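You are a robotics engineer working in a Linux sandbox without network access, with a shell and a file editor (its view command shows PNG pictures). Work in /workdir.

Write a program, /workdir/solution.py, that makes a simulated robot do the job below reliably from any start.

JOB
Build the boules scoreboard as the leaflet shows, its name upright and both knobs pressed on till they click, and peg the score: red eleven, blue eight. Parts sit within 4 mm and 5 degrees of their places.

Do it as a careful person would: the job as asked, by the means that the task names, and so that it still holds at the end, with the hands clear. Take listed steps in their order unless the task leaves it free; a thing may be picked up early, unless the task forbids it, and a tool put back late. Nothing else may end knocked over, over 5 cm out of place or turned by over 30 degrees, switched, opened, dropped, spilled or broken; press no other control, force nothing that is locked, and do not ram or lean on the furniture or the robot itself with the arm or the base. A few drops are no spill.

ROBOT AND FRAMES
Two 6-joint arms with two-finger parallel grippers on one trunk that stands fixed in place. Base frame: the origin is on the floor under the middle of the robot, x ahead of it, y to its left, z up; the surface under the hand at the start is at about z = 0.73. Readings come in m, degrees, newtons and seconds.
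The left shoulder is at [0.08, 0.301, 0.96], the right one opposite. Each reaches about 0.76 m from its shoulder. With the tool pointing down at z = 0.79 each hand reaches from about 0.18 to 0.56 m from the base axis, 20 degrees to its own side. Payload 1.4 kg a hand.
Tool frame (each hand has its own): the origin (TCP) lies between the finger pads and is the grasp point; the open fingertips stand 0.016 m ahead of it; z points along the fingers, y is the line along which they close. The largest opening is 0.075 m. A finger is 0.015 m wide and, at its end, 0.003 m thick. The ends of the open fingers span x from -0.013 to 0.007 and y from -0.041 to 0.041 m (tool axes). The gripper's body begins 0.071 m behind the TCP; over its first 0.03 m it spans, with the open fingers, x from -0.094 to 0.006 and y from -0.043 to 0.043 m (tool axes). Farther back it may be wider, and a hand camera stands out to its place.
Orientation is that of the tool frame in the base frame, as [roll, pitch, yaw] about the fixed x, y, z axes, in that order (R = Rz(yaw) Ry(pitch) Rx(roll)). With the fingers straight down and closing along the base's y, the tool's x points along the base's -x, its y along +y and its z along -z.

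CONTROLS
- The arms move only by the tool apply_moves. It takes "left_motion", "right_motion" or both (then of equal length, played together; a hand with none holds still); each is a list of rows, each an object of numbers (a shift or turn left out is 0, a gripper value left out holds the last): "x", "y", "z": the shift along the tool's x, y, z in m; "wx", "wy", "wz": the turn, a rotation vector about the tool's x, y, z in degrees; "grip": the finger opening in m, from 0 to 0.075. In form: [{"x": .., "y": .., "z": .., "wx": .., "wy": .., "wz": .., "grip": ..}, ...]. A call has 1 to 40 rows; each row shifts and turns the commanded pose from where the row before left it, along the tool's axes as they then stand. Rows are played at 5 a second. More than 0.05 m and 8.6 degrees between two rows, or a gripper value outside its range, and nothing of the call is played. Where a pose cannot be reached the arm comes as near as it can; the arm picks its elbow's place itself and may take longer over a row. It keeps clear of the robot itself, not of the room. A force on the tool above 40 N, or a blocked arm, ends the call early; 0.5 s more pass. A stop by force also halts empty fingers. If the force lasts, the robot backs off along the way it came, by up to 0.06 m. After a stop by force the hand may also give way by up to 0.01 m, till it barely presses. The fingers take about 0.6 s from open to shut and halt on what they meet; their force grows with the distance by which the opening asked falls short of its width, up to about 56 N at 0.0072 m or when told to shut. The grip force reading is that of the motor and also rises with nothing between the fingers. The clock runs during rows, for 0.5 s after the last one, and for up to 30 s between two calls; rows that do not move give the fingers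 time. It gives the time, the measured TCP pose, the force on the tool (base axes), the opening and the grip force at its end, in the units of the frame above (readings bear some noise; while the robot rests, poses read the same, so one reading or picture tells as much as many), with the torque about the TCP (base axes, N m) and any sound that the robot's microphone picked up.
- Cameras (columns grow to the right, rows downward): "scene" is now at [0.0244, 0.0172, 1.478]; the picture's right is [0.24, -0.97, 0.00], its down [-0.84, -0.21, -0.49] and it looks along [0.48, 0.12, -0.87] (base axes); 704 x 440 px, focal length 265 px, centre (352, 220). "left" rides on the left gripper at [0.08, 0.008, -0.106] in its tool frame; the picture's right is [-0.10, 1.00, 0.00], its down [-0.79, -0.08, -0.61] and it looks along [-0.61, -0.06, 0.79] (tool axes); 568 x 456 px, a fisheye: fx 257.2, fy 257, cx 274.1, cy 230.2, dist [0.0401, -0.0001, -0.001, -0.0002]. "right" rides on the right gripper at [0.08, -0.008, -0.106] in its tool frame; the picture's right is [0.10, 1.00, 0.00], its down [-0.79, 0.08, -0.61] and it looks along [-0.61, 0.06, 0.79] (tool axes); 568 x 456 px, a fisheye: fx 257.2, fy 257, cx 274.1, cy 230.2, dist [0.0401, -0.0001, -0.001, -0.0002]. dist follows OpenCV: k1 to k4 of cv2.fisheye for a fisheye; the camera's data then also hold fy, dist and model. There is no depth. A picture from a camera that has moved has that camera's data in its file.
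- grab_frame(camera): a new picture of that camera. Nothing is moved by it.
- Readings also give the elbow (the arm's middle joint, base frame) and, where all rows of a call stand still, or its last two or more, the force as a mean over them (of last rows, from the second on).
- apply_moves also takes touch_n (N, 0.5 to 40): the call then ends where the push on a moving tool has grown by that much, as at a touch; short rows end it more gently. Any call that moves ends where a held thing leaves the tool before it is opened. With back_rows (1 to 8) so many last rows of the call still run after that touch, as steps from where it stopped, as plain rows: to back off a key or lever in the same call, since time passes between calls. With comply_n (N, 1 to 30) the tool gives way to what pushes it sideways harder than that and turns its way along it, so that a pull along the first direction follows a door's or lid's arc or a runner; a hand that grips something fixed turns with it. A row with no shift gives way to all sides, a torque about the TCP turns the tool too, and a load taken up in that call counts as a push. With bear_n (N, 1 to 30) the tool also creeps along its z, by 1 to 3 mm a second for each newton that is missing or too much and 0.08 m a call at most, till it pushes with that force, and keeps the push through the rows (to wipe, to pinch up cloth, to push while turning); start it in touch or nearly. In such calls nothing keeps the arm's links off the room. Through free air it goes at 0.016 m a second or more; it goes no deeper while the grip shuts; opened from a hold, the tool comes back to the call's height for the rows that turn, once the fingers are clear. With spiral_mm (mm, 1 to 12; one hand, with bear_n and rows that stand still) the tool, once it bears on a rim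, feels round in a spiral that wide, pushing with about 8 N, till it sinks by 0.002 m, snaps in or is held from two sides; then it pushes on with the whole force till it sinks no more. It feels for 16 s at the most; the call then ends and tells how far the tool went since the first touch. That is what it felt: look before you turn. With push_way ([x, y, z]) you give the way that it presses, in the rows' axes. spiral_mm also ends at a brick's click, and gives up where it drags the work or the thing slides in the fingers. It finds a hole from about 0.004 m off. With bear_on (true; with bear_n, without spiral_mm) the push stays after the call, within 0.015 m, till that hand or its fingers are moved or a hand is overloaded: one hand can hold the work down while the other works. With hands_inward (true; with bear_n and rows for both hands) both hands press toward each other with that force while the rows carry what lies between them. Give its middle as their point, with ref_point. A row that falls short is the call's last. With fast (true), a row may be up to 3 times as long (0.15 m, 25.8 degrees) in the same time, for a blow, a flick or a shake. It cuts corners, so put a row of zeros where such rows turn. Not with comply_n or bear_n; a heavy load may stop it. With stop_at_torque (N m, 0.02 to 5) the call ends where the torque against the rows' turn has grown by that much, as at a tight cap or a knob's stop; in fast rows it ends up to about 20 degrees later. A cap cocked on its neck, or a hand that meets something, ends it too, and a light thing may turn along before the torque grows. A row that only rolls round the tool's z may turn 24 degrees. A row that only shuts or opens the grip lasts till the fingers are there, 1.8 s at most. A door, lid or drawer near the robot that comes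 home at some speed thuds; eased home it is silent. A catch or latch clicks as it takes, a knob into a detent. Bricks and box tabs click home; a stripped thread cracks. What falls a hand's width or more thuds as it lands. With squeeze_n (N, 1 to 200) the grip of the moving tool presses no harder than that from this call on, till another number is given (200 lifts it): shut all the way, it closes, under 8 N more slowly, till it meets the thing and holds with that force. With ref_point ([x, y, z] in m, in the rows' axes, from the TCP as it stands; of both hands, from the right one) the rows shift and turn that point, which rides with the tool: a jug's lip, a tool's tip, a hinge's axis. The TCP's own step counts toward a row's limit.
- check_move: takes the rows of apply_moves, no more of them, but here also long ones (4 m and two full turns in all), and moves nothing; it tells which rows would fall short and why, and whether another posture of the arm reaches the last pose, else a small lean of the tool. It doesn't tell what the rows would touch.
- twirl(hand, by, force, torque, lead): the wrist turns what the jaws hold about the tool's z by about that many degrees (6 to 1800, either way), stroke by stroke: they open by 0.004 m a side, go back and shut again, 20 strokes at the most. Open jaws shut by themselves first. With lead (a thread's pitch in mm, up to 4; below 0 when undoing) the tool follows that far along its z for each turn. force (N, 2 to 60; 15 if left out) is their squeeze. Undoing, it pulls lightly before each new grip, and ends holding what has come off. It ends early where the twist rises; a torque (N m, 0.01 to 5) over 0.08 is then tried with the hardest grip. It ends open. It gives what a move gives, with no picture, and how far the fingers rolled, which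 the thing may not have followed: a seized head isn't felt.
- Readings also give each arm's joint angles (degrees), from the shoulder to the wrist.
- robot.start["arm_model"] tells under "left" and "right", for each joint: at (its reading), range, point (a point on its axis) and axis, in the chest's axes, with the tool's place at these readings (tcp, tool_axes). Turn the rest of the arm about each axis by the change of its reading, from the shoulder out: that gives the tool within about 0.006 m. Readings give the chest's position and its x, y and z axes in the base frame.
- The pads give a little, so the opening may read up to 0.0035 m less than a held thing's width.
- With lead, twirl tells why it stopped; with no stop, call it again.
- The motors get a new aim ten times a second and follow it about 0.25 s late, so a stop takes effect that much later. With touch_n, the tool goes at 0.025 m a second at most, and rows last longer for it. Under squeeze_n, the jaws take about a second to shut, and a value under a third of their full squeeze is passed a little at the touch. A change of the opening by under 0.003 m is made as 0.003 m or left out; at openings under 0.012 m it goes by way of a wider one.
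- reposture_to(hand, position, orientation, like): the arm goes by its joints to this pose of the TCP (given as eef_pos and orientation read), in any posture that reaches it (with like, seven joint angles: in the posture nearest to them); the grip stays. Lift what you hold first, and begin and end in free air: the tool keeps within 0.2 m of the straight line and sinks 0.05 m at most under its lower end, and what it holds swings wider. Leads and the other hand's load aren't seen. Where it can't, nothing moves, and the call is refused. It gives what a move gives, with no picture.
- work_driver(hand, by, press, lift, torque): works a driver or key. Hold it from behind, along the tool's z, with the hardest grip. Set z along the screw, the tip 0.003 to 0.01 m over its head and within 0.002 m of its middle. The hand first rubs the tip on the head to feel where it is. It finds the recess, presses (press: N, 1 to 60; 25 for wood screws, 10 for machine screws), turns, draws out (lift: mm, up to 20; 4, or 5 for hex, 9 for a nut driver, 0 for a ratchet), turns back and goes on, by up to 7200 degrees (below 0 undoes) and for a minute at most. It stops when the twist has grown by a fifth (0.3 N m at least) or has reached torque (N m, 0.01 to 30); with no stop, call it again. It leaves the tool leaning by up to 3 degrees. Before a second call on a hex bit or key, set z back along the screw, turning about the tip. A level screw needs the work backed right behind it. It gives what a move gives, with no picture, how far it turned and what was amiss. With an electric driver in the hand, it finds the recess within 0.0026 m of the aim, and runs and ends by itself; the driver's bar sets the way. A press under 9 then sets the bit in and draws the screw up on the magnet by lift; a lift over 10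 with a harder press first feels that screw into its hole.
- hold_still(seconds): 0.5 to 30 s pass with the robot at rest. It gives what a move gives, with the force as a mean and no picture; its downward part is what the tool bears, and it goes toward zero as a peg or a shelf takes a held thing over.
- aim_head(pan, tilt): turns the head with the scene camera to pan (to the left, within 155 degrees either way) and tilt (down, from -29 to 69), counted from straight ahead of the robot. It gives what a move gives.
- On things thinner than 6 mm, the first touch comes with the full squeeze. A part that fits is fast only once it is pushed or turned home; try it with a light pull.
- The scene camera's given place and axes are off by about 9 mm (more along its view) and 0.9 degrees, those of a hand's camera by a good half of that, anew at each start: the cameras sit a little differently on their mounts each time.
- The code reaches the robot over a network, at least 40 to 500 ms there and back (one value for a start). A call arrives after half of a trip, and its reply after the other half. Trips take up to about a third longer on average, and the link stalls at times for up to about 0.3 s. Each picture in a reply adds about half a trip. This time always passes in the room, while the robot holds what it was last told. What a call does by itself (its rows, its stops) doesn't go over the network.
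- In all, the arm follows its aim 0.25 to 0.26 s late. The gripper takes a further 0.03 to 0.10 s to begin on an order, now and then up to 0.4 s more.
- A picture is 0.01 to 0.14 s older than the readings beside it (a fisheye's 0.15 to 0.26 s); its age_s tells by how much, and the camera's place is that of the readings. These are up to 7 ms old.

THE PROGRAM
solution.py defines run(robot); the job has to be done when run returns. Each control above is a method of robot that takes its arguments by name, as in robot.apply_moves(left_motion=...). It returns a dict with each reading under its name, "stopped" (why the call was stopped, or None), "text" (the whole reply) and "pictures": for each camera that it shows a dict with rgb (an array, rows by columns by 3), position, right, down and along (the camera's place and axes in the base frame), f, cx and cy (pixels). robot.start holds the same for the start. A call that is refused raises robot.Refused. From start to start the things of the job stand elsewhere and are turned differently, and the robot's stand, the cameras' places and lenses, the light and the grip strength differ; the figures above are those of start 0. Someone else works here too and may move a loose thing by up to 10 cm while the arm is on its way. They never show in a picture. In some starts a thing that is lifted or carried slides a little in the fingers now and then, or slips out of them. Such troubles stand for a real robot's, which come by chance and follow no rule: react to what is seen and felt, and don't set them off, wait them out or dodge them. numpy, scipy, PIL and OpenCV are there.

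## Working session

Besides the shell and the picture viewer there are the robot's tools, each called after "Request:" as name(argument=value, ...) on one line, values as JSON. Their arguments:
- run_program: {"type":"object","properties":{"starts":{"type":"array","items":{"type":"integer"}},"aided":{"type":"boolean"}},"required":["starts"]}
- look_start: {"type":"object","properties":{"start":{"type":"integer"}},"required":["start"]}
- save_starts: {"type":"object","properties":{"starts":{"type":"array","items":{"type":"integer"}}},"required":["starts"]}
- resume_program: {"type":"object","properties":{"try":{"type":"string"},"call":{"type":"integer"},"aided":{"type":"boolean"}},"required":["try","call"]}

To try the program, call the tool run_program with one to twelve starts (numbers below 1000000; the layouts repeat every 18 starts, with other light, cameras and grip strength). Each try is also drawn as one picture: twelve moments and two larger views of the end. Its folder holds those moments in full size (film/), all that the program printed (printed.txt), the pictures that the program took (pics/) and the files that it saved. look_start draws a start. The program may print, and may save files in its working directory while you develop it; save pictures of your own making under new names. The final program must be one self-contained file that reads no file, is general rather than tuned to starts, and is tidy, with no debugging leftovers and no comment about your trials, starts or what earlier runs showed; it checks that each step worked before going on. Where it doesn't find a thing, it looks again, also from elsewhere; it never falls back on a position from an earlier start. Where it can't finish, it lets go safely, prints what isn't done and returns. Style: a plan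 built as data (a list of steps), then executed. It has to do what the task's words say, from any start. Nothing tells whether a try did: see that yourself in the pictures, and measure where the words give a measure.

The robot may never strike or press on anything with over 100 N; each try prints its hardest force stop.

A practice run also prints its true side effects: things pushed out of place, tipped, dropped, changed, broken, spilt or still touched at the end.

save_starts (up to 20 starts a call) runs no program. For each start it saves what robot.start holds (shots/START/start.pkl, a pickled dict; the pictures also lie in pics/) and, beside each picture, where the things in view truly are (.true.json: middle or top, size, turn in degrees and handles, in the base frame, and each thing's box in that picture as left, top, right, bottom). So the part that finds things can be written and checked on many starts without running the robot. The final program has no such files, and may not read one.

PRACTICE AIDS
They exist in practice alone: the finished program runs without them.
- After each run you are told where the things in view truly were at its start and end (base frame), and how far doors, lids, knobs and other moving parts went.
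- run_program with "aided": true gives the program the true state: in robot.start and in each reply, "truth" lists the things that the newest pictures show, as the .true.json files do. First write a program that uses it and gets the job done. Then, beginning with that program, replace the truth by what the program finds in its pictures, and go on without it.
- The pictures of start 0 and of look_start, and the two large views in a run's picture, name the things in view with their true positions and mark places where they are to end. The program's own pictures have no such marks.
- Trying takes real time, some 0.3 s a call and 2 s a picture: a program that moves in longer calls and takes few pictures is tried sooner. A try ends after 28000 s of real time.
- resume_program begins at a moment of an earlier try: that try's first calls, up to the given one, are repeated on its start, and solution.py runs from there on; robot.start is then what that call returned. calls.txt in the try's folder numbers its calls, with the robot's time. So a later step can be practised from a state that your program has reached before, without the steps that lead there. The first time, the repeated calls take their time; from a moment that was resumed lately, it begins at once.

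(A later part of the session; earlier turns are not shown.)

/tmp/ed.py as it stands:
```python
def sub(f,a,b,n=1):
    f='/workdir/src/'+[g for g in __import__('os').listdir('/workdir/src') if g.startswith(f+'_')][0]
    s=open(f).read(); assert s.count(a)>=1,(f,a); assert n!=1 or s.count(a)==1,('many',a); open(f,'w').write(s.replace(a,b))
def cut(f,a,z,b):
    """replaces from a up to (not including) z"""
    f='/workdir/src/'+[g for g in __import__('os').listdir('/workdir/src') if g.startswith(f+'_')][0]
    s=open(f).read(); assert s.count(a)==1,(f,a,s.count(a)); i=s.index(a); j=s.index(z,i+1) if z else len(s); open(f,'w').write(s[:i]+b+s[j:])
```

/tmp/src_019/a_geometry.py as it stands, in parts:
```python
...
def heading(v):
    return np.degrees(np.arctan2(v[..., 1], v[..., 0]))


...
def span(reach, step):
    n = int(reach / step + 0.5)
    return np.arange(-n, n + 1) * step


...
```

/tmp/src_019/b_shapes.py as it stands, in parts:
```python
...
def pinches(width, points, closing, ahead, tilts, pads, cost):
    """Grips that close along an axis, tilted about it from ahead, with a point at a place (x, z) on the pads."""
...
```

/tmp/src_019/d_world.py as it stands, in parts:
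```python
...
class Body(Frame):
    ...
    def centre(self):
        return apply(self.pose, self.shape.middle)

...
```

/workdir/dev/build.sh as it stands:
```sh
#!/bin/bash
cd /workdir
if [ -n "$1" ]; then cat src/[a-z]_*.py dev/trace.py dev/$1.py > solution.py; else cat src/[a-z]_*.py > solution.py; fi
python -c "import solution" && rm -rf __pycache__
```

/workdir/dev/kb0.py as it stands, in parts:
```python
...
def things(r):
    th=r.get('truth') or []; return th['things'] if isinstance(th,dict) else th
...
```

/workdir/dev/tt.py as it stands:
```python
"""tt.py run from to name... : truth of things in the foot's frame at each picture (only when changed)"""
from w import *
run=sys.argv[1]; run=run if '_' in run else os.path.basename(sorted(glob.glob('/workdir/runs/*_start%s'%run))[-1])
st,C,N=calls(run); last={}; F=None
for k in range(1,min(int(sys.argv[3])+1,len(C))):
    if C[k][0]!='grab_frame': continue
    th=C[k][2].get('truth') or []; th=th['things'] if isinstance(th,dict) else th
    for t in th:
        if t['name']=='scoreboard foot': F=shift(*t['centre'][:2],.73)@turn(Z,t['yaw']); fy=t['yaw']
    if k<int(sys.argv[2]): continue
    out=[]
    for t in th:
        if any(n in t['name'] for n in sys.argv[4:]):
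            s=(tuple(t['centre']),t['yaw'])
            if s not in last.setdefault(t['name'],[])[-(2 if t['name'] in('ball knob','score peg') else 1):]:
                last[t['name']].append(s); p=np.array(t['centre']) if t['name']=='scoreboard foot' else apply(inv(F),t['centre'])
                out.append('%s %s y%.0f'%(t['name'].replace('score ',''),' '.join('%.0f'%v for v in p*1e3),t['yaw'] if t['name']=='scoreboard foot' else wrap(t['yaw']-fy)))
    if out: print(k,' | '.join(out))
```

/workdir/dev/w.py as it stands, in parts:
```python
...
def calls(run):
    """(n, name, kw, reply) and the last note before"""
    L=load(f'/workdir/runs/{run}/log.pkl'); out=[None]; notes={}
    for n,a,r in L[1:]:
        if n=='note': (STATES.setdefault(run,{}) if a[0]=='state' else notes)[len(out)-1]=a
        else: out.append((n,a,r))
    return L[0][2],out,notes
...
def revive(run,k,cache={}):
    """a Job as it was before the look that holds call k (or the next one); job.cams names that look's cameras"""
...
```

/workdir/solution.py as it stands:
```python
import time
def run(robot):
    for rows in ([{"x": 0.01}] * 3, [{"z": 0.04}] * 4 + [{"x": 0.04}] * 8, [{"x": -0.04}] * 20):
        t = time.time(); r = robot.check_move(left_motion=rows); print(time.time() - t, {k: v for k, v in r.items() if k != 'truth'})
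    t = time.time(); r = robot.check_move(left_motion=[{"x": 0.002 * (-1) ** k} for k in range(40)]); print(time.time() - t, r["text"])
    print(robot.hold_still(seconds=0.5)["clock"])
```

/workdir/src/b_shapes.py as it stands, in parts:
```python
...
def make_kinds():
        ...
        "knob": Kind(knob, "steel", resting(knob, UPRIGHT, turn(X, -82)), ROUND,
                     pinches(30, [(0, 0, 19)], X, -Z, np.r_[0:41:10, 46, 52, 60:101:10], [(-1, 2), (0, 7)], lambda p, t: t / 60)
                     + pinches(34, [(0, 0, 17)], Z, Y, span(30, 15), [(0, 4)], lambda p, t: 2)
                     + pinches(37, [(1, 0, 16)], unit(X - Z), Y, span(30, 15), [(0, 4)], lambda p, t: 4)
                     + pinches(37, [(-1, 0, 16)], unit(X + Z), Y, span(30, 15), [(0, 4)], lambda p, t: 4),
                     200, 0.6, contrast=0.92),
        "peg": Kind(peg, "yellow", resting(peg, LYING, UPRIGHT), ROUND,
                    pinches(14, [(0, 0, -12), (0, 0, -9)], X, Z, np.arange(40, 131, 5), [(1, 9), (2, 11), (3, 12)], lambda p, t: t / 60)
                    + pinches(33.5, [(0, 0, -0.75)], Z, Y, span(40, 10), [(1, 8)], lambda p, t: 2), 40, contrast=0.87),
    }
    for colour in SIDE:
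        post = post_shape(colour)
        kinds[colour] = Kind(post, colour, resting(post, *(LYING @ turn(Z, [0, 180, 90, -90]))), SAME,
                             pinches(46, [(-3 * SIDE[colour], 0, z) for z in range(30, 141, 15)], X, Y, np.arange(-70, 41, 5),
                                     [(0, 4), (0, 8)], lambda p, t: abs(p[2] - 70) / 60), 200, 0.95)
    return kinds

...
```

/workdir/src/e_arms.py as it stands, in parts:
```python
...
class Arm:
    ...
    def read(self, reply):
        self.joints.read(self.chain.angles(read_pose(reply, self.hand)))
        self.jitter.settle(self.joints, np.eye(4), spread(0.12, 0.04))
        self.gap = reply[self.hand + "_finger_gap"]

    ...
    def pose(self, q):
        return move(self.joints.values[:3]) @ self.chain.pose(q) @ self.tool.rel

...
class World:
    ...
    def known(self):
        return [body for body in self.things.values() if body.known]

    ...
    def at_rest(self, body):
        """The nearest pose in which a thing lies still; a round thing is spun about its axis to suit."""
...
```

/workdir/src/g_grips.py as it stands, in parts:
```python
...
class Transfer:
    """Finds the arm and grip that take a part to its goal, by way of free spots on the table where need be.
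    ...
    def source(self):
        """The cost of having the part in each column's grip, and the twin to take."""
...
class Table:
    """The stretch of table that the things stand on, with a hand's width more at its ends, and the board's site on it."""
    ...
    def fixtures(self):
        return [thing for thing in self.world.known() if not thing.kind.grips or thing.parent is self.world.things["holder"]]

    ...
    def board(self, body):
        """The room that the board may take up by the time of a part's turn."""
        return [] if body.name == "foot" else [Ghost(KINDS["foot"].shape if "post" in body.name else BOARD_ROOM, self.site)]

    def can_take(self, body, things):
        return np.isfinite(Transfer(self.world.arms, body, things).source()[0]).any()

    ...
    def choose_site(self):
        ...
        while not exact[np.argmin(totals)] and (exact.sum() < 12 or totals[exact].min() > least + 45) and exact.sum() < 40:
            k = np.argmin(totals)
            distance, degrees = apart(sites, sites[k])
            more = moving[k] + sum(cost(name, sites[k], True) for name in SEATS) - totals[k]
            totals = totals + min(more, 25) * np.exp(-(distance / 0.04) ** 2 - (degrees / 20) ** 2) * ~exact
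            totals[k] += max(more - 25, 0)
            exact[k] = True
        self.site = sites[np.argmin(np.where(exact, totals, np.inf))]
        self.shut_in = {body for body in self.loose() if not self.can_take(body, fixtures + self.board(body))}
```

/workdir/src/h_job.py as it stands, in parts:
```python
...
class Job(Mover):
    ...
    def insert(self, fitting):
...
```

```bash
cd /workdir; cat > /tmp/e1.py <<'EOF'
exec(open('/tmp/ed.py').read())
sub('b','''                    + pinches(33.5, [(0, 0, -0.75)], Z, Y, span(40, 10), [(1, 8)], lambda p, t: 2), 40, contrast=0.87),''',
'''                    + pinches(14, [(0, 0, -9)], X, Z, (50, 52.5, 55, 125, 127.5, 130), [(-3, 12.5)], lambda p, t: 4)
                    + pinches(33.5, [(0, 0, -0.75)], Z, Y, span(40, 10), [(1, 8)], lambda p, t: 2)
                    + pinches(33.5, [(0, 0, -0.75)], Z, Y, (-40, -35, 35, 40), [(-2, 10)], lambda p, t: 4), 40, contrast=0.87),''')
sub('g','''if not self.can_take(body, fixtures + self.board(body))}''','''if not self.can_take(body, fixtures + self.board(body), 5.0)}''')
sub('g','''    def can_take(self, body, things):
        return np.isfinite(Transfer(self.world.arms, body, things).source()[0]).any()''','''    def can_take(self, body, things, reserve=0.0):
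        return np.isfinite(Transfer(self.world.arms, body, things, reserve).source()[0]).any()''')
EOF
python /tmp/e1.py; cd dev; cat > /tmp/t3.py <<'EOF'
import sys; sys.path.insert(0,'/workdir/dev')
from w import *
np.set_printoptions(precision=3,suppress=True,linewidth=200)
for run,ks in (('019_start80',(20,48,80)),('018_start44',(20,48,80))):
  for k in ks:
    job=revive(run,k); w=job.world; t=job.table or Table(w)
    b=min([w.things['first peg'],w.things['second peg']],key=lambda b:b.centre[0])
    if b.parent is None: w.lay(b,w.at_rest(b),LAID)
    def n(things): 
        s=Transfer(w.arms,b,things).source()[0]; return np.isfinite(s.reshape(2,-1)).sum(1), s.min().round(1)
    print(k,b.centre,heading(b.pose[:2,2]).round(),'fix',n(t.fixtures()),'now',n(w.known()),[o.name for o in w.known() if o is not b and n(t.fixtures()+[o])[0].sum()<n(t.fixtures())[0].sum()])
EOF
python /tmp/t3.py
```

```text
20 [ 0.193 -0.053  0.737] 15.0 fix (array([5, 1]), np.float64(7.0)) now (array([5, 1]), np.float64(7.0)) []
48 [ 0.194 -0.062  0.737] 33.0 fix (array([5, 2]), np.float64(6.2)) now (array([3, 2]), np.float64(6.2)) ['name bar']
80 [ 0.194 -0.062  0.737] 33.0 fix (array([4, 2]), np.float64(6.2)) now (array([0, 0]), np.float64(inf)) ['foot', 'name bar']
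20 [0.325 0.024 0.737] -4.0 fix (array([51, 46]), np.float64(1.7)) now (array([51, 46]), np.float64(1.7)) []
48 [ 0.199 -0.076  0.737] 32.0 fix (array([4, 3]), np.float64(6.1)) now (array([3, 3]), np.float64(6.1)) ['name bar']
80 [ 0.199 -0.076  0.737] 32.0 fix (array([5, 3]), np.float64(6.0)) now (array([0, 0]), np.float64(inf)) ['foot', 'name bar']
```

```bash
cd /workdir; grep -n "site\|bring\|  ! take" runs/019_start78/trace.txt | head -12; W=150 dev/f 78 20 125 foot | head -90
```

```text
30:  21   57  427  site [0.44 0.05] -119.99999999999999
31:  21   57  427  clear_site
33:  21   57  428    bring first peg True
54:  45  143  520   bring foot False
64:  60  185  556     ! take Trouble('something stops the fingers before the foot')
65:  60  185  556    ! bring Trouble('something stops the fingers before the foot')
68:  60  185  556   bring foot False
75:  68  212  577     ! take Trouble('stopped in row 5 (right hand): the force on the tool passed its limit at 40 N (the readings are from after the stop); the commanded pose is now the measured one')
76:  68  212  577    ! bring Trouble('stopped in row 5 (right hand): the force on the tool passed its limit at 40 N (the readings are from after the stop); the commanded pose is now the measured one')
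79:  68  212  577   bring foot False
89:  84  259  616     ! take Trouble('something stops the fingers before the foot')
90:  84  259  616    ! bring Trouble('something stops the fingers before the foot')
21 look left,right foot 61/84
21 lose second peg tumbled=False
21 search second peg True [209.27 -144.65]
21 site [0.44 0.05] -119.99999999999999
21 clear_site
21 take first peg right grip [0 10 -4] z[0 -0.97 -0.26]
23 fingers 30.0 -> 30.1 force 0
26 look right foot 74
27 se1 [1.1 0 0.2] deg 0.03
29 look right foot 76
30 se1 [-1 -0.2 -1] deg 0.29
31 gl [-0.2 -0.1 -0.5] deg 0.2
32 fingers 0.0 -> 12.9 force 37
33 gl [-0.8 0.1 -0.4] deg 0.1
35 look right foot 73
35 put right
38 look right
39 se1 [-1 2.2 -2.9] deg 0.29
40 gl [0.5 -0.3 2] deg 0.2
41 relax
41 release right
42 fingers 28.9 -> 29.0 force 0
43 gl [0.2 0.5 0.1] deg 0.1
45 look right
45 take foot left grip [-61 40 25] z[0 0 -1]
47 fingers 30.8 -> 31.1 force 0
51 look left foot 81
52 se1 [-2 0 -2] deg 0.31
54 look left foot 83
57 se3 [1.3 2.6 -1] deg 0.36
58 gl [3.2 3.4 15] deg 0.5
59 relax
60 gl [-0.9 -0.1 -0.1] deg 0.3
60 ! take Trouble('something stops the fingers before the foot')
60 take foot right grip [69 40 25] z[0 0 -1]
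63 fingers 30.8 -> 31.8 force 0
67 look right foot 82
68 REPLY stopped in row 5 (right hand): the force on the tool passed its limit at 40 N (the readings are from after the stop); the commanded pose is n
68 ! settle Trouble('stopped in row 5 (right hand): the force on the tool passed its limit at 40 N (the readings are from after the stop); the command
68 ! take Trouble('stopped in row 5 (right hand): the force on the tool passed its limit at 40 N (the readings are from after the stop); the commanded
68 take foot left grip [-61 40 25] z[0 0 -1]
71 fingers 30.8 -> 31.1 force 0
75 look left foot 79
76 se1 [-3.4 1.4 -3.4] deg 0.70
78 look left foot 79
81 se3 [0.7 1.9 0.8] deg 0.35
82 gl [1.5 3.7 14.7] deg 0.5
83 relax
84 gl [-0.5 0.5 -3.4] deg 0.5
84 ! take Trouble('something stops the fingers before the foot')
84 take foot left grip [-62 40 23] z[-0.5 0 -0.87]
85 fingers 30.8 -> 31.1 force 0
88 look left foot 84
89 se1 [-1.9 1.4 -3.1] deg 0.44
91 look left foot 82
92 se1 [0.3 -0.3 0] deg 0.42
93 gl [-0.5 -0.2 -0.3] deg 0.5
94 fingers 0.0 -> 23.4 force 57
95 gl [-2.2 0.8 -3.3] deg 0.6
97 look left foot 75
97 put left
102 look left foot 89
103 se1 [-2.1 -0.5 -2.7] deg 0.42
104 gl [0.3 0.4 2.2] deg 0.3
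105 relax
105 release left
106 fingers 30.4 -> 30.4 force 0
107 gl [-1 -1.5 -3.4] deg 0.4
109 look left foot 83
109 take red post left grip [3 -8 78] z[0 0.94 -0.34]
110 fingers 62.0 -> 61.6 force 0
113 look left foot 65
114 se1 [1 -1 -1.7] deg 0.44
116 look left foot 64
118 se2 [1.1 0.5 0.7] deg 0.23
119 gl [0.3 1.1 -0.1] deg 0.2
120 fingers 0.0 -> 45.5 force 56
121 gl [0.5 0.2 0.1] deg 0.2
123 search second knob False
123 look left foot 63
123 insert red post short 0 strength 10
125 observe right
```

```bash
cd /workdir/dev; cat c.py; N=3 python c.py 90 78:54,67,78,91:foot; cat > /tmp/t3.py <<'EOF'
import sys; sys.path.insert(0,'/workdir/dev')
from w import *
np.set_printoptions(precision=3,suppress=True,linewidth=200)
st,C,N=calls('019_start78')
for k in (57,58,59,65,68,69,82): 
    r=C[k][2]; h=[h for h in HANDS if h+'_motion' in C[k][1]][0]; print(k,h,len(C[k][1][h+'_motion']),r[h+'_eef_pos'],r[h+'_orientation'],r[h+'_force'],r[h+'_joint angles'])
for k in (54,67,78,91):
    S=N[k][2]; P=S['things']['foot'][0]; print(k,'est',P[:3,3],heading(P[:2,0]),[ (t['centre'],t['yaw']) for t in (lambda th: th['things'] if isinstance(th,dict) else th)(C[k][2]['truth']) if 'foot' in t['name']], {h:S['tools'][h][:3,3] for h in HANDS})
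EOF
python /tmp/t3.py
```

```text
"""c.py half run:k:name ... tiles of plain/overlay crops (run = start number in the newest batch unless NNN_K)"""
from w import *
half=int(sys.argv[1]); T=[]; S=int(os.environ.get('S',240))
def runname(r):
    if '_' in r: a,b=r.split('_'); return '%03d_start%s'%(int(a),b)
    return os.path.basename(sorted(glob.glob('/workdir/runs/*_start%s'%r))[-1])
for a in sys.argv[2:]:
    r,ks,name=a.split(':'); run=runname(r)
    name=[n for n in PARTS if (n[0]+n.split()[-1][:3] if ' ' in n else n[:4])==name or n==name][0]
    for k in ks.split(','):
        w,V=restore(run,int(k)); b=w.things[name]
        for v in V:
            if v.picture.bend is None and not os.environ.get('SCENE'): continue
            if not v.picture.shows(v.pixels(np.array([b.centre])))[0]: continue
            ims=[cv2.resize(zoom(v,b.centre,half,S/2/half,l),(S,S)) for l in (False,True)]
            cv2.putText(ims[0],r+':'+k,(3,14),0,0.5,(255,0,255),1); T.append(np.hstack(ims))
n=int(os.environ.get('N',4))
while len(T)%n and len(T)>n: T.append(T[0]*0)
Image.fromarray(np.vstack([np.hstack(T[i:i+n]) for i in range(0,len(T),n)])).save('/workdir/pics/a.png')
57 left 14 [0.4402, 0.053, 0.7746] [-179.1, 0.3, 140.8] [-3.3, 1.5, -0.1] [33.2, 62.2, 0.0, 57.2, 60.4, 89.0, -6.0]
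58 left 4 [0.4406, 0.0509, 0.7726] [-179.1, 0.6, 140.6] [2.5, -0.4, 7.4] [33.4, 62.4, 0.0, 57.3, 59.8, 89.0, -6.0]
59 left 2 [0.44, 0.0523, 0.7736] [-179.0, 0.3, 140.7] [-7.0, 4.1, 0.0] [33.3, 62.4, 0.0, 57.0, 60.4, 89.0, -6.0]
65 right 8 [0.3461, 0.1204, 0.7965] [-175.7, -0.8, 140.5] [-2.1, -2.5, 0.3] [50.5, 72.9, 0.0, 31.3, 80.1, 89.2, 89.9]
68 right 18 [0.3425, 0.1189, 0.7752] [-174.4, -0.7, 140.5] [4.1, 5.2, -1.0] [50.8, 74.9, 0.0, 32.2, 78.5, 89.3, 90.2]
69 right 40 [0.2418, -0.4806, 1.0215] [-178.1, 3.3, 111.2] [1.4, -1.2, 0.6] [-46.5, 3.9, 0.0, 90.7, 83.1, 93.0, 22.2]
82 left 4 [0.4396, 0.0518, 0.7724] [-179.2, 0.5, 140.7] [3.3, -2.2, 6.9] [33.4, 62.2, 0.0, 57.7, 59.7, 89.2, -5.9]
54 est [0.425 0.125 0.73 ] 139.33477093428965 [([0.419, 0.119, 0.745], 139.0)] {'left': array([0.442, 0.054, 0.781]), 'right': array([ 0.093, -0.496,  0.989])}
67 est [0.425 0.125 0.73 ] 139.4078248157865 [([0.419, 0.119, 0.745], 139.0)] {'left': array([0.097, 0.497, 0.991]), 'right': array([0.346, 0.135, 0.793])}
78 est [0.425 0.125 0.73 ] 139.33695382614067 [([0.419, 0.119, 0.745], 139.0)] {'left': array([0.441, 0.055, 0.78 ]), 'right': array([ 0.096, -0.497,  0.989])}
91 est [0.425 0.125 0.73 ] 139.45473687072308 [([0.419, 0.119, 0.745], 139.0)] {'left': array([0.431, 0.063, 0.774]), 'right': array([ 0.095, -0.496,  0.989])}
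```

View /workdir/pics/a.png

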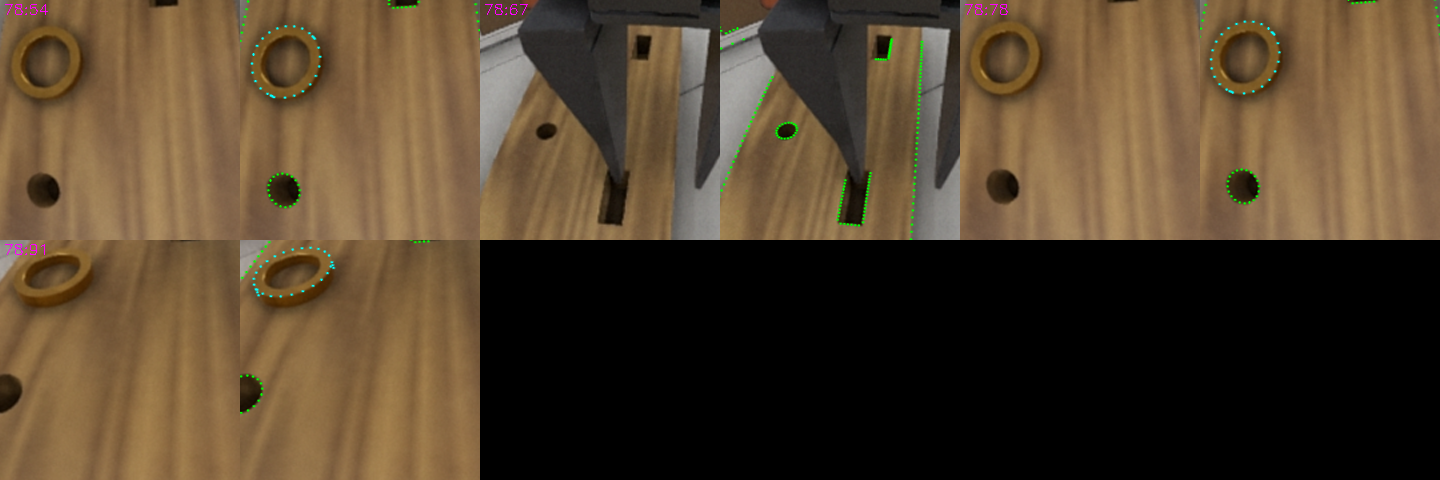

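```bash
cd /workdir; cat runs/01[789]*/printed.txt | sed 's/^[^:]*: //; s/row [0-9]* ([a-z]* hand)//; s/; the commanded.*//; s/first \|second //' | sort | uniq -c | sort -rn; for s in 72 74 81; do grep -n "isn't home" runs/019_start$s/trace.txt | head -1; done; for s in 79 89; do grep -n "isn't where" runs/019_start$s/trace.txt | head -1; done
```

```text
     29 The board is built and the score is pegged.
     17 no grip takes the peg to its place
     12 out of reach
     10 stopped in : the held thing left the tool
     10 no grip takes the knob to its place
      9 the peg isn't home
      6 the knob slipped out
      5 the slate isn't home
      5 the knob isn't where it was
      5 can't find the peg
      4 something stops the fingers before the peg
      4 no grip takes the slate to its place
      3 the chalk isn't where it was
      3 no clear way
      2 the slate slipped out
      2 the slate isn't where it was
      2 the chalk won't go in
      2 something stops the fingers before the foot
      2 press the right knob on till it clicks; stand the chalk in its hole; lay the jack on its ring; peg red 11; peg blue 8; look the board over
      2 peg blue 8; look the board over
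      1 the peg isn't where it was
      1 the name bar slipped out
      1 the knob isn't home
      1 the jack won't go in
      1 the chalk isn't home
      1 the board has moved
      1 stopped in : the force on the tool passed its limit at 40 N (the readings are from after the stop)
      1 something stops the fingers before the jack
      1 slide the slate between the posts; put the name bar on, upright; press the left knob on till it clicks; press the right knob on till it clicks; stand the chalk in its hole; lay the jack on its ring; peg red 11; peg blue 8; look the board over
      1 peg red 11; peg blue 8; look the board over
      1 no grip takes the chalk to its place
      1 no grip moves the name bar
      1 no grip moves the blue post
      1 missed the knob
      1 missed the foot
      1 know where all parts are; slide the slate between the posts; put the name bar on, upright; press the left knob on till it clicks; press the right knob on till it clicks; stand the chalk in its hole; lay the jack on its ring; peg red 11; peg blue 8; look the board over
470: 591 1596 2235     ! insert Trouble("the second peg isn't home")
424: 541 1371 2049     ! insert Trouble("the second peg isn't home")
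408: 485 1417 2046     ! insert Trouble("the first peg isn't home")
380: 444 1056 1551     ! take Trouble("the chalk isn't where it was")
315: 379  888 1414     ! take Trouble("the chalk isn't where it was")
```

```bash
cd /workdir; W=150 dev/f 72 560 624 speg,bpos | head -60; echo; W=150 dev/f 74 515 580 speg,bpos | head -50
```

```text
560 observe left
565 look left,right bpos 81/81 speg 66/87 se
566 se1 [-1.7 -1.6 -1.4] deg 0.25
569 look left,right bpos 82/68 speg 63/88 se
572 se3 [0.3 0.5 0.7] deg 0.25
573 gl [-1.5 0.5 -1.5] deg 0.5 tip [-0.9 1.6 -15.5] rot [-0.2 -0.4 0.1]
573 enter second peg short 0 strength 12
574 stir 0.7N r2 tip [-1.1 -1.4 -13.2] rot [0.5 -0.3 0.3]
575 stir 0.7N r2 tip [0 -1.5 -9.3] rot [0.8 0.3 0.1]
576 gl [-1.5 -0.8 1.1] deg 0.4 tip [0.6 -1.1 1.4] rot [-0.1 0.1 0.3]
577 stir 1.2N r0 tip [-0.3 -1 2] rot [-0.2 0.1 0.4]
578 relax tip [-0.4 -1 1.5] rot [-0.3 0 0.5]
578 release right
579 fingers 28.9 -> 28.7 force 0
580 gl [1.7 0.1 -0.2] deg 0.2
580 verify second peg
583 look left,right bpos 82/61 speg 71/72
583 observe left   thing=second peg
587 look left,right bpos 25/59 speg 75
587 observe right   thing=second peg
591 look left,right bpos 25/65 speg
591 ! insert Trouble("the second peg isn't home")
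591 take second peg left grip [0 9 -19] z[0 -0.64 0.77]
593 fingers 30.0 -> 29.0 force 0
596 look left bpos 69 speg 67 second peg off [0.23 -4.11 0.06] rot [3.23 0.26 -0.26]
597 se1 [-5.4 2.8 1.3] deg 0.85
599 look left bpos 69 speg 70 second peg off [0.13 -3.83 -0.07] rot [3.34 0.27 -0.24]
600 se1 [-1.1 0.4 1.2] deg 0.15
601 gl [-0.8 1.8 -1.6] deg 0.4
602 gl [-0.2 0.5 -0.8] deg 0.3
603 fingers 0.0 -> 12.9 force 33
605 look left bpos 67 speg 59 second peg off [0.61 -3.54 0.67] rot [2.39 0.15 -1.27]
605 insert second peg short 0 strength 10
605 enter second peg short 0 strength 10
606 gl [-1.1 -0.7 0.8] deg 0.7 tip [1 -1 1.8] rot [0.3 0.7 0.1]
607 stir 1.2N r0 tip [-0.1 -1 2.6] rot [0.4 0.2 0.1]
608 relax tip [0.6 -1 1.9] rot [0.4 0.4 0.1]
608 release left
609 fingers 28.9 -> 28.7 force 0
610 gl [2.2 -1.3 1.9] deg 0.3
610 verify second peg
613 look left,right bpos 68 speg 69 second peg off [-0.21 -0.75 -0.83] rot [1.16 0.1 -
613 inspect
615 observe left
616 observe right
622 look left,right,scene bpos 85/89 skno
622 stand_down

516 look left,right bpos 79/79 speg 58
519 se3 [-1.1 -0.2 -1.8] deg 0.52
520 gl [-1.3 2.5 -2.7] deg 0.7 tip [-0.5 3 -16.9] rot [-0.5 -0.3 -0.2]
520 enter second peg short 0 strength 12
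521 stir 0.7N r2 tip [1 -4.4 -13.2] rot [1 0.7 0.1]
522 stir 0.7N r2 tip [0.5 -2.9 -11.4] rot [1 0.4 0.1]
523 gl [-0.7 0.7 -0.6] deg 0.2 tip [0.3 0.5 -3] rot [0.2 0.1 -0]
524 gl [-1 2.9 -0.7] deg 0.3 tip [-0.8 0.5 0] rot [0.2 0 0.2]
525 stir 1.2N r0 tip [1.1 0 2.5] rot [0.5 0.8 -0]
526 stir 1.2N r0 tip [0.8 -0.6 5.1] rot [0.6 0.8 -0.1]
527 stir 1.2N r0 tip [-0.1 0.6 5.7] rot [0.3 0.4 -0]
528 relax tip [-0.1 0.7 5] rot [0.5 0.4 -0]
528 release left
529 fingers 28.6 -> 28.7 force 0
530 gl [1.2 0.9 -0] deg 0.2
530 verify second peg
533 look left,right bpos 76/77 speg 71
533 observe left   thing=second peg
537 look left,right bpos 89/78 speg 88
537 observe right   thing=second peg
541 look left,right bpos 86/78 speg 73
541 ! insert Trouble("the second peg isn't home")
541 take second peg right grip [0 12 -15] z[0 -1 0]
543 fingers 30.0 -> 29.7 force 0
547 look right bpos 86 speg 73 second peg off [1.92 -4.71 -0.71] rot [7.63 0.06 -0.55]
548 se1 [-1.4 0.7 1.5] deg 0.17
550 look right bpos 86 speg 72 second peg off [1.94 -4.73 -0.66] rot [7.84 0.07 -0.74]
551 se1 [-0.9 -0.3 -1.1] deg 0.09
552 gl [0.4 1.3 2.8] deg 0.5
553 gl [1.2 1.4 2.8] deg 0.5
554 gl [-2.1 -1.3 -2.7] deg 0.6
555 gl [-1.6 -2.7 -4] deg 0.9
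556 fingers 0.0 -> 13.5 force 37
558 look right bpos 84 second peg off [1.39 -4.79 -0.73] rot [7.66 0.14 -0.77]
558 insert second peg short 0 strength 17
558 enter second peg short 0 strength 17
559 gl [-1.8 1.9 0.8] deg 0.3 tip [0.6 -0.9 0.5] rot [0.2 0.2 0.2]
560 stir 1.2N r0 tip [-1 -0.9 3.2] rot [0.3 0.4 0.1]
561 stir 1.2N r0 tip [-0.1 -1.5 4] rot [0 0.3 -0]
562 relax tip [-0.1 -1.1 3.4] rot [-0.1 0.2 0.1]
562 release right
563 fingers 28.8 -> 28.8 force 0
564 gl [0.8 1.2 -1] deg 0.3
564 verify second peg
567 look left,right bpos 90 second peg off [0 0 0] rot [0 0 0]
567 spot second peg False
567 observe left   thing=second peg
571 look left,right bpos 79/86 speg 78 second p
571 inspect
574 observe left
```

```bash
cd /workdir/dev; python tt.py 74 515 580 peg | cut -c1-170; python tt.py 72 565 624 peg| cut -c1-170;  python tt.py 81 470 520 peg| cut -c1-170; N=3 python c.py 40 74:533,537,550,571:speg 72:583,599:speg
```

```text
515 peg -56 12 146 y2 | peg 58 -18 128 y2
532 peg 56 8 125 y15
533 peg -56 12 146 y2
558 peg 56 7 125 y13
566 peg 55 11 126 y3
567 peg -56 12 146 y2
565 peg 57 -28 127 y1 | peg -54 11 147 y-3
568 peg 59 -13 124 y5
582 peg 56 10 125 y9 | peg -54 11 146 y-2
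605 peg 56 11 126 y5
612 peg 56 11 125 y6 | peg -54 11 146 y-3
476 peg -55 7 146 y0 | peg 245 71 7 y52
503 peg -56 6 146 y1
511 peg -54 12 146 y0 | peg 245 71 7 y52
```

View /workdir/pics/a.png

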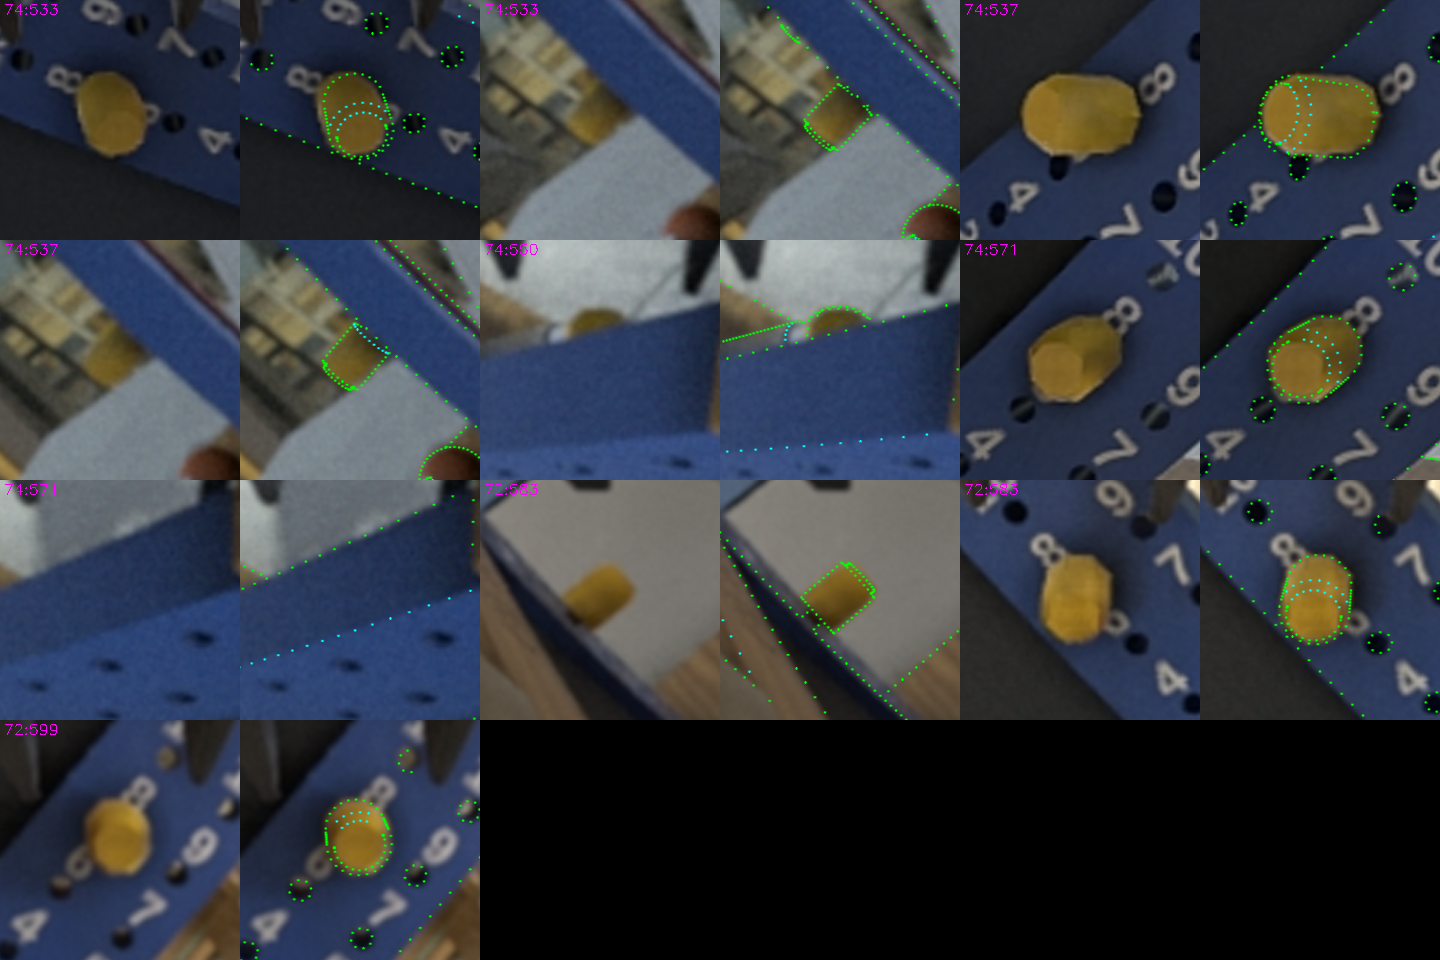

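```bash
cd /workdir; dev/build.sh x1; rm -rf /tmp/src_021; cp -r src /tmp/src_021; cd dev; SITE=1 timeout 570 python -u fake.py 4 8 9 6 17 2
```

```text
4: (0.42 0.12) -130 59s  n=17 nba:r ffo:l rpo:l bpo:l ssl:r nba:r fkn:r fkn:l 35N skn:r skn:l 35N cch:l jja:l fpe:r spe:r spe:l | robot 955s pics 120 cpu 126s
8: (0.42 0.02) -110 54s  n=16 fpe:l ffo:l rpo:l bpo:l ssl:r nba:r fkn:l fkn:l 35N skn:r 35N cch:r jja:r fpe:l spe:r spe:r | robot 912s pics 115 cpu 151s
9: (0.42 -0.05) -140 56s  n=15 ffo:r rpo:l bpo:l ssl:r nba:r fkn:r 28N skn:l 30N cch:r jja:r fpe:r fpe:l spe:r spe:l | robot 849s pics 110 cpu 96s
6: (0.40 -0.03) -140 55s  n=17 nba:r ffo:l rpo:l bpo:l ssl:r nba:r fkn:r 29N skn:l skn:r 35N cch:r jja:r fpe:l fpe:l spe:r spe:r | robot 941s pics 120 cpu 122s
17: (0.42 -0.00) -120 59s  n=16 nba:r fpe:l ffo:l rpo:l bpo:l ssl:r nba:r fkn:r 26N skn:r 35N cch:l jja:r fpe:l spe:r spe:l | robot 912s pics 115 cpu 105s
2: (0.44 0.30) -10 63s  n=15 bpo:l ffo:l rpo:l rpo:r bpo:l ssl:l nba:l fkn:l 35N skn:l 35N cch:r jja:l fpe:l spe:l | robot 839s pics 110 cpu 90s/workdir/src/e_arms.py:176: UserWarning: Gimbal lock detected. Setting third angle to zero since it is not possible to uniquely determine all angles.
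  reply = getattr(self.robot, control)(**arguments)
```

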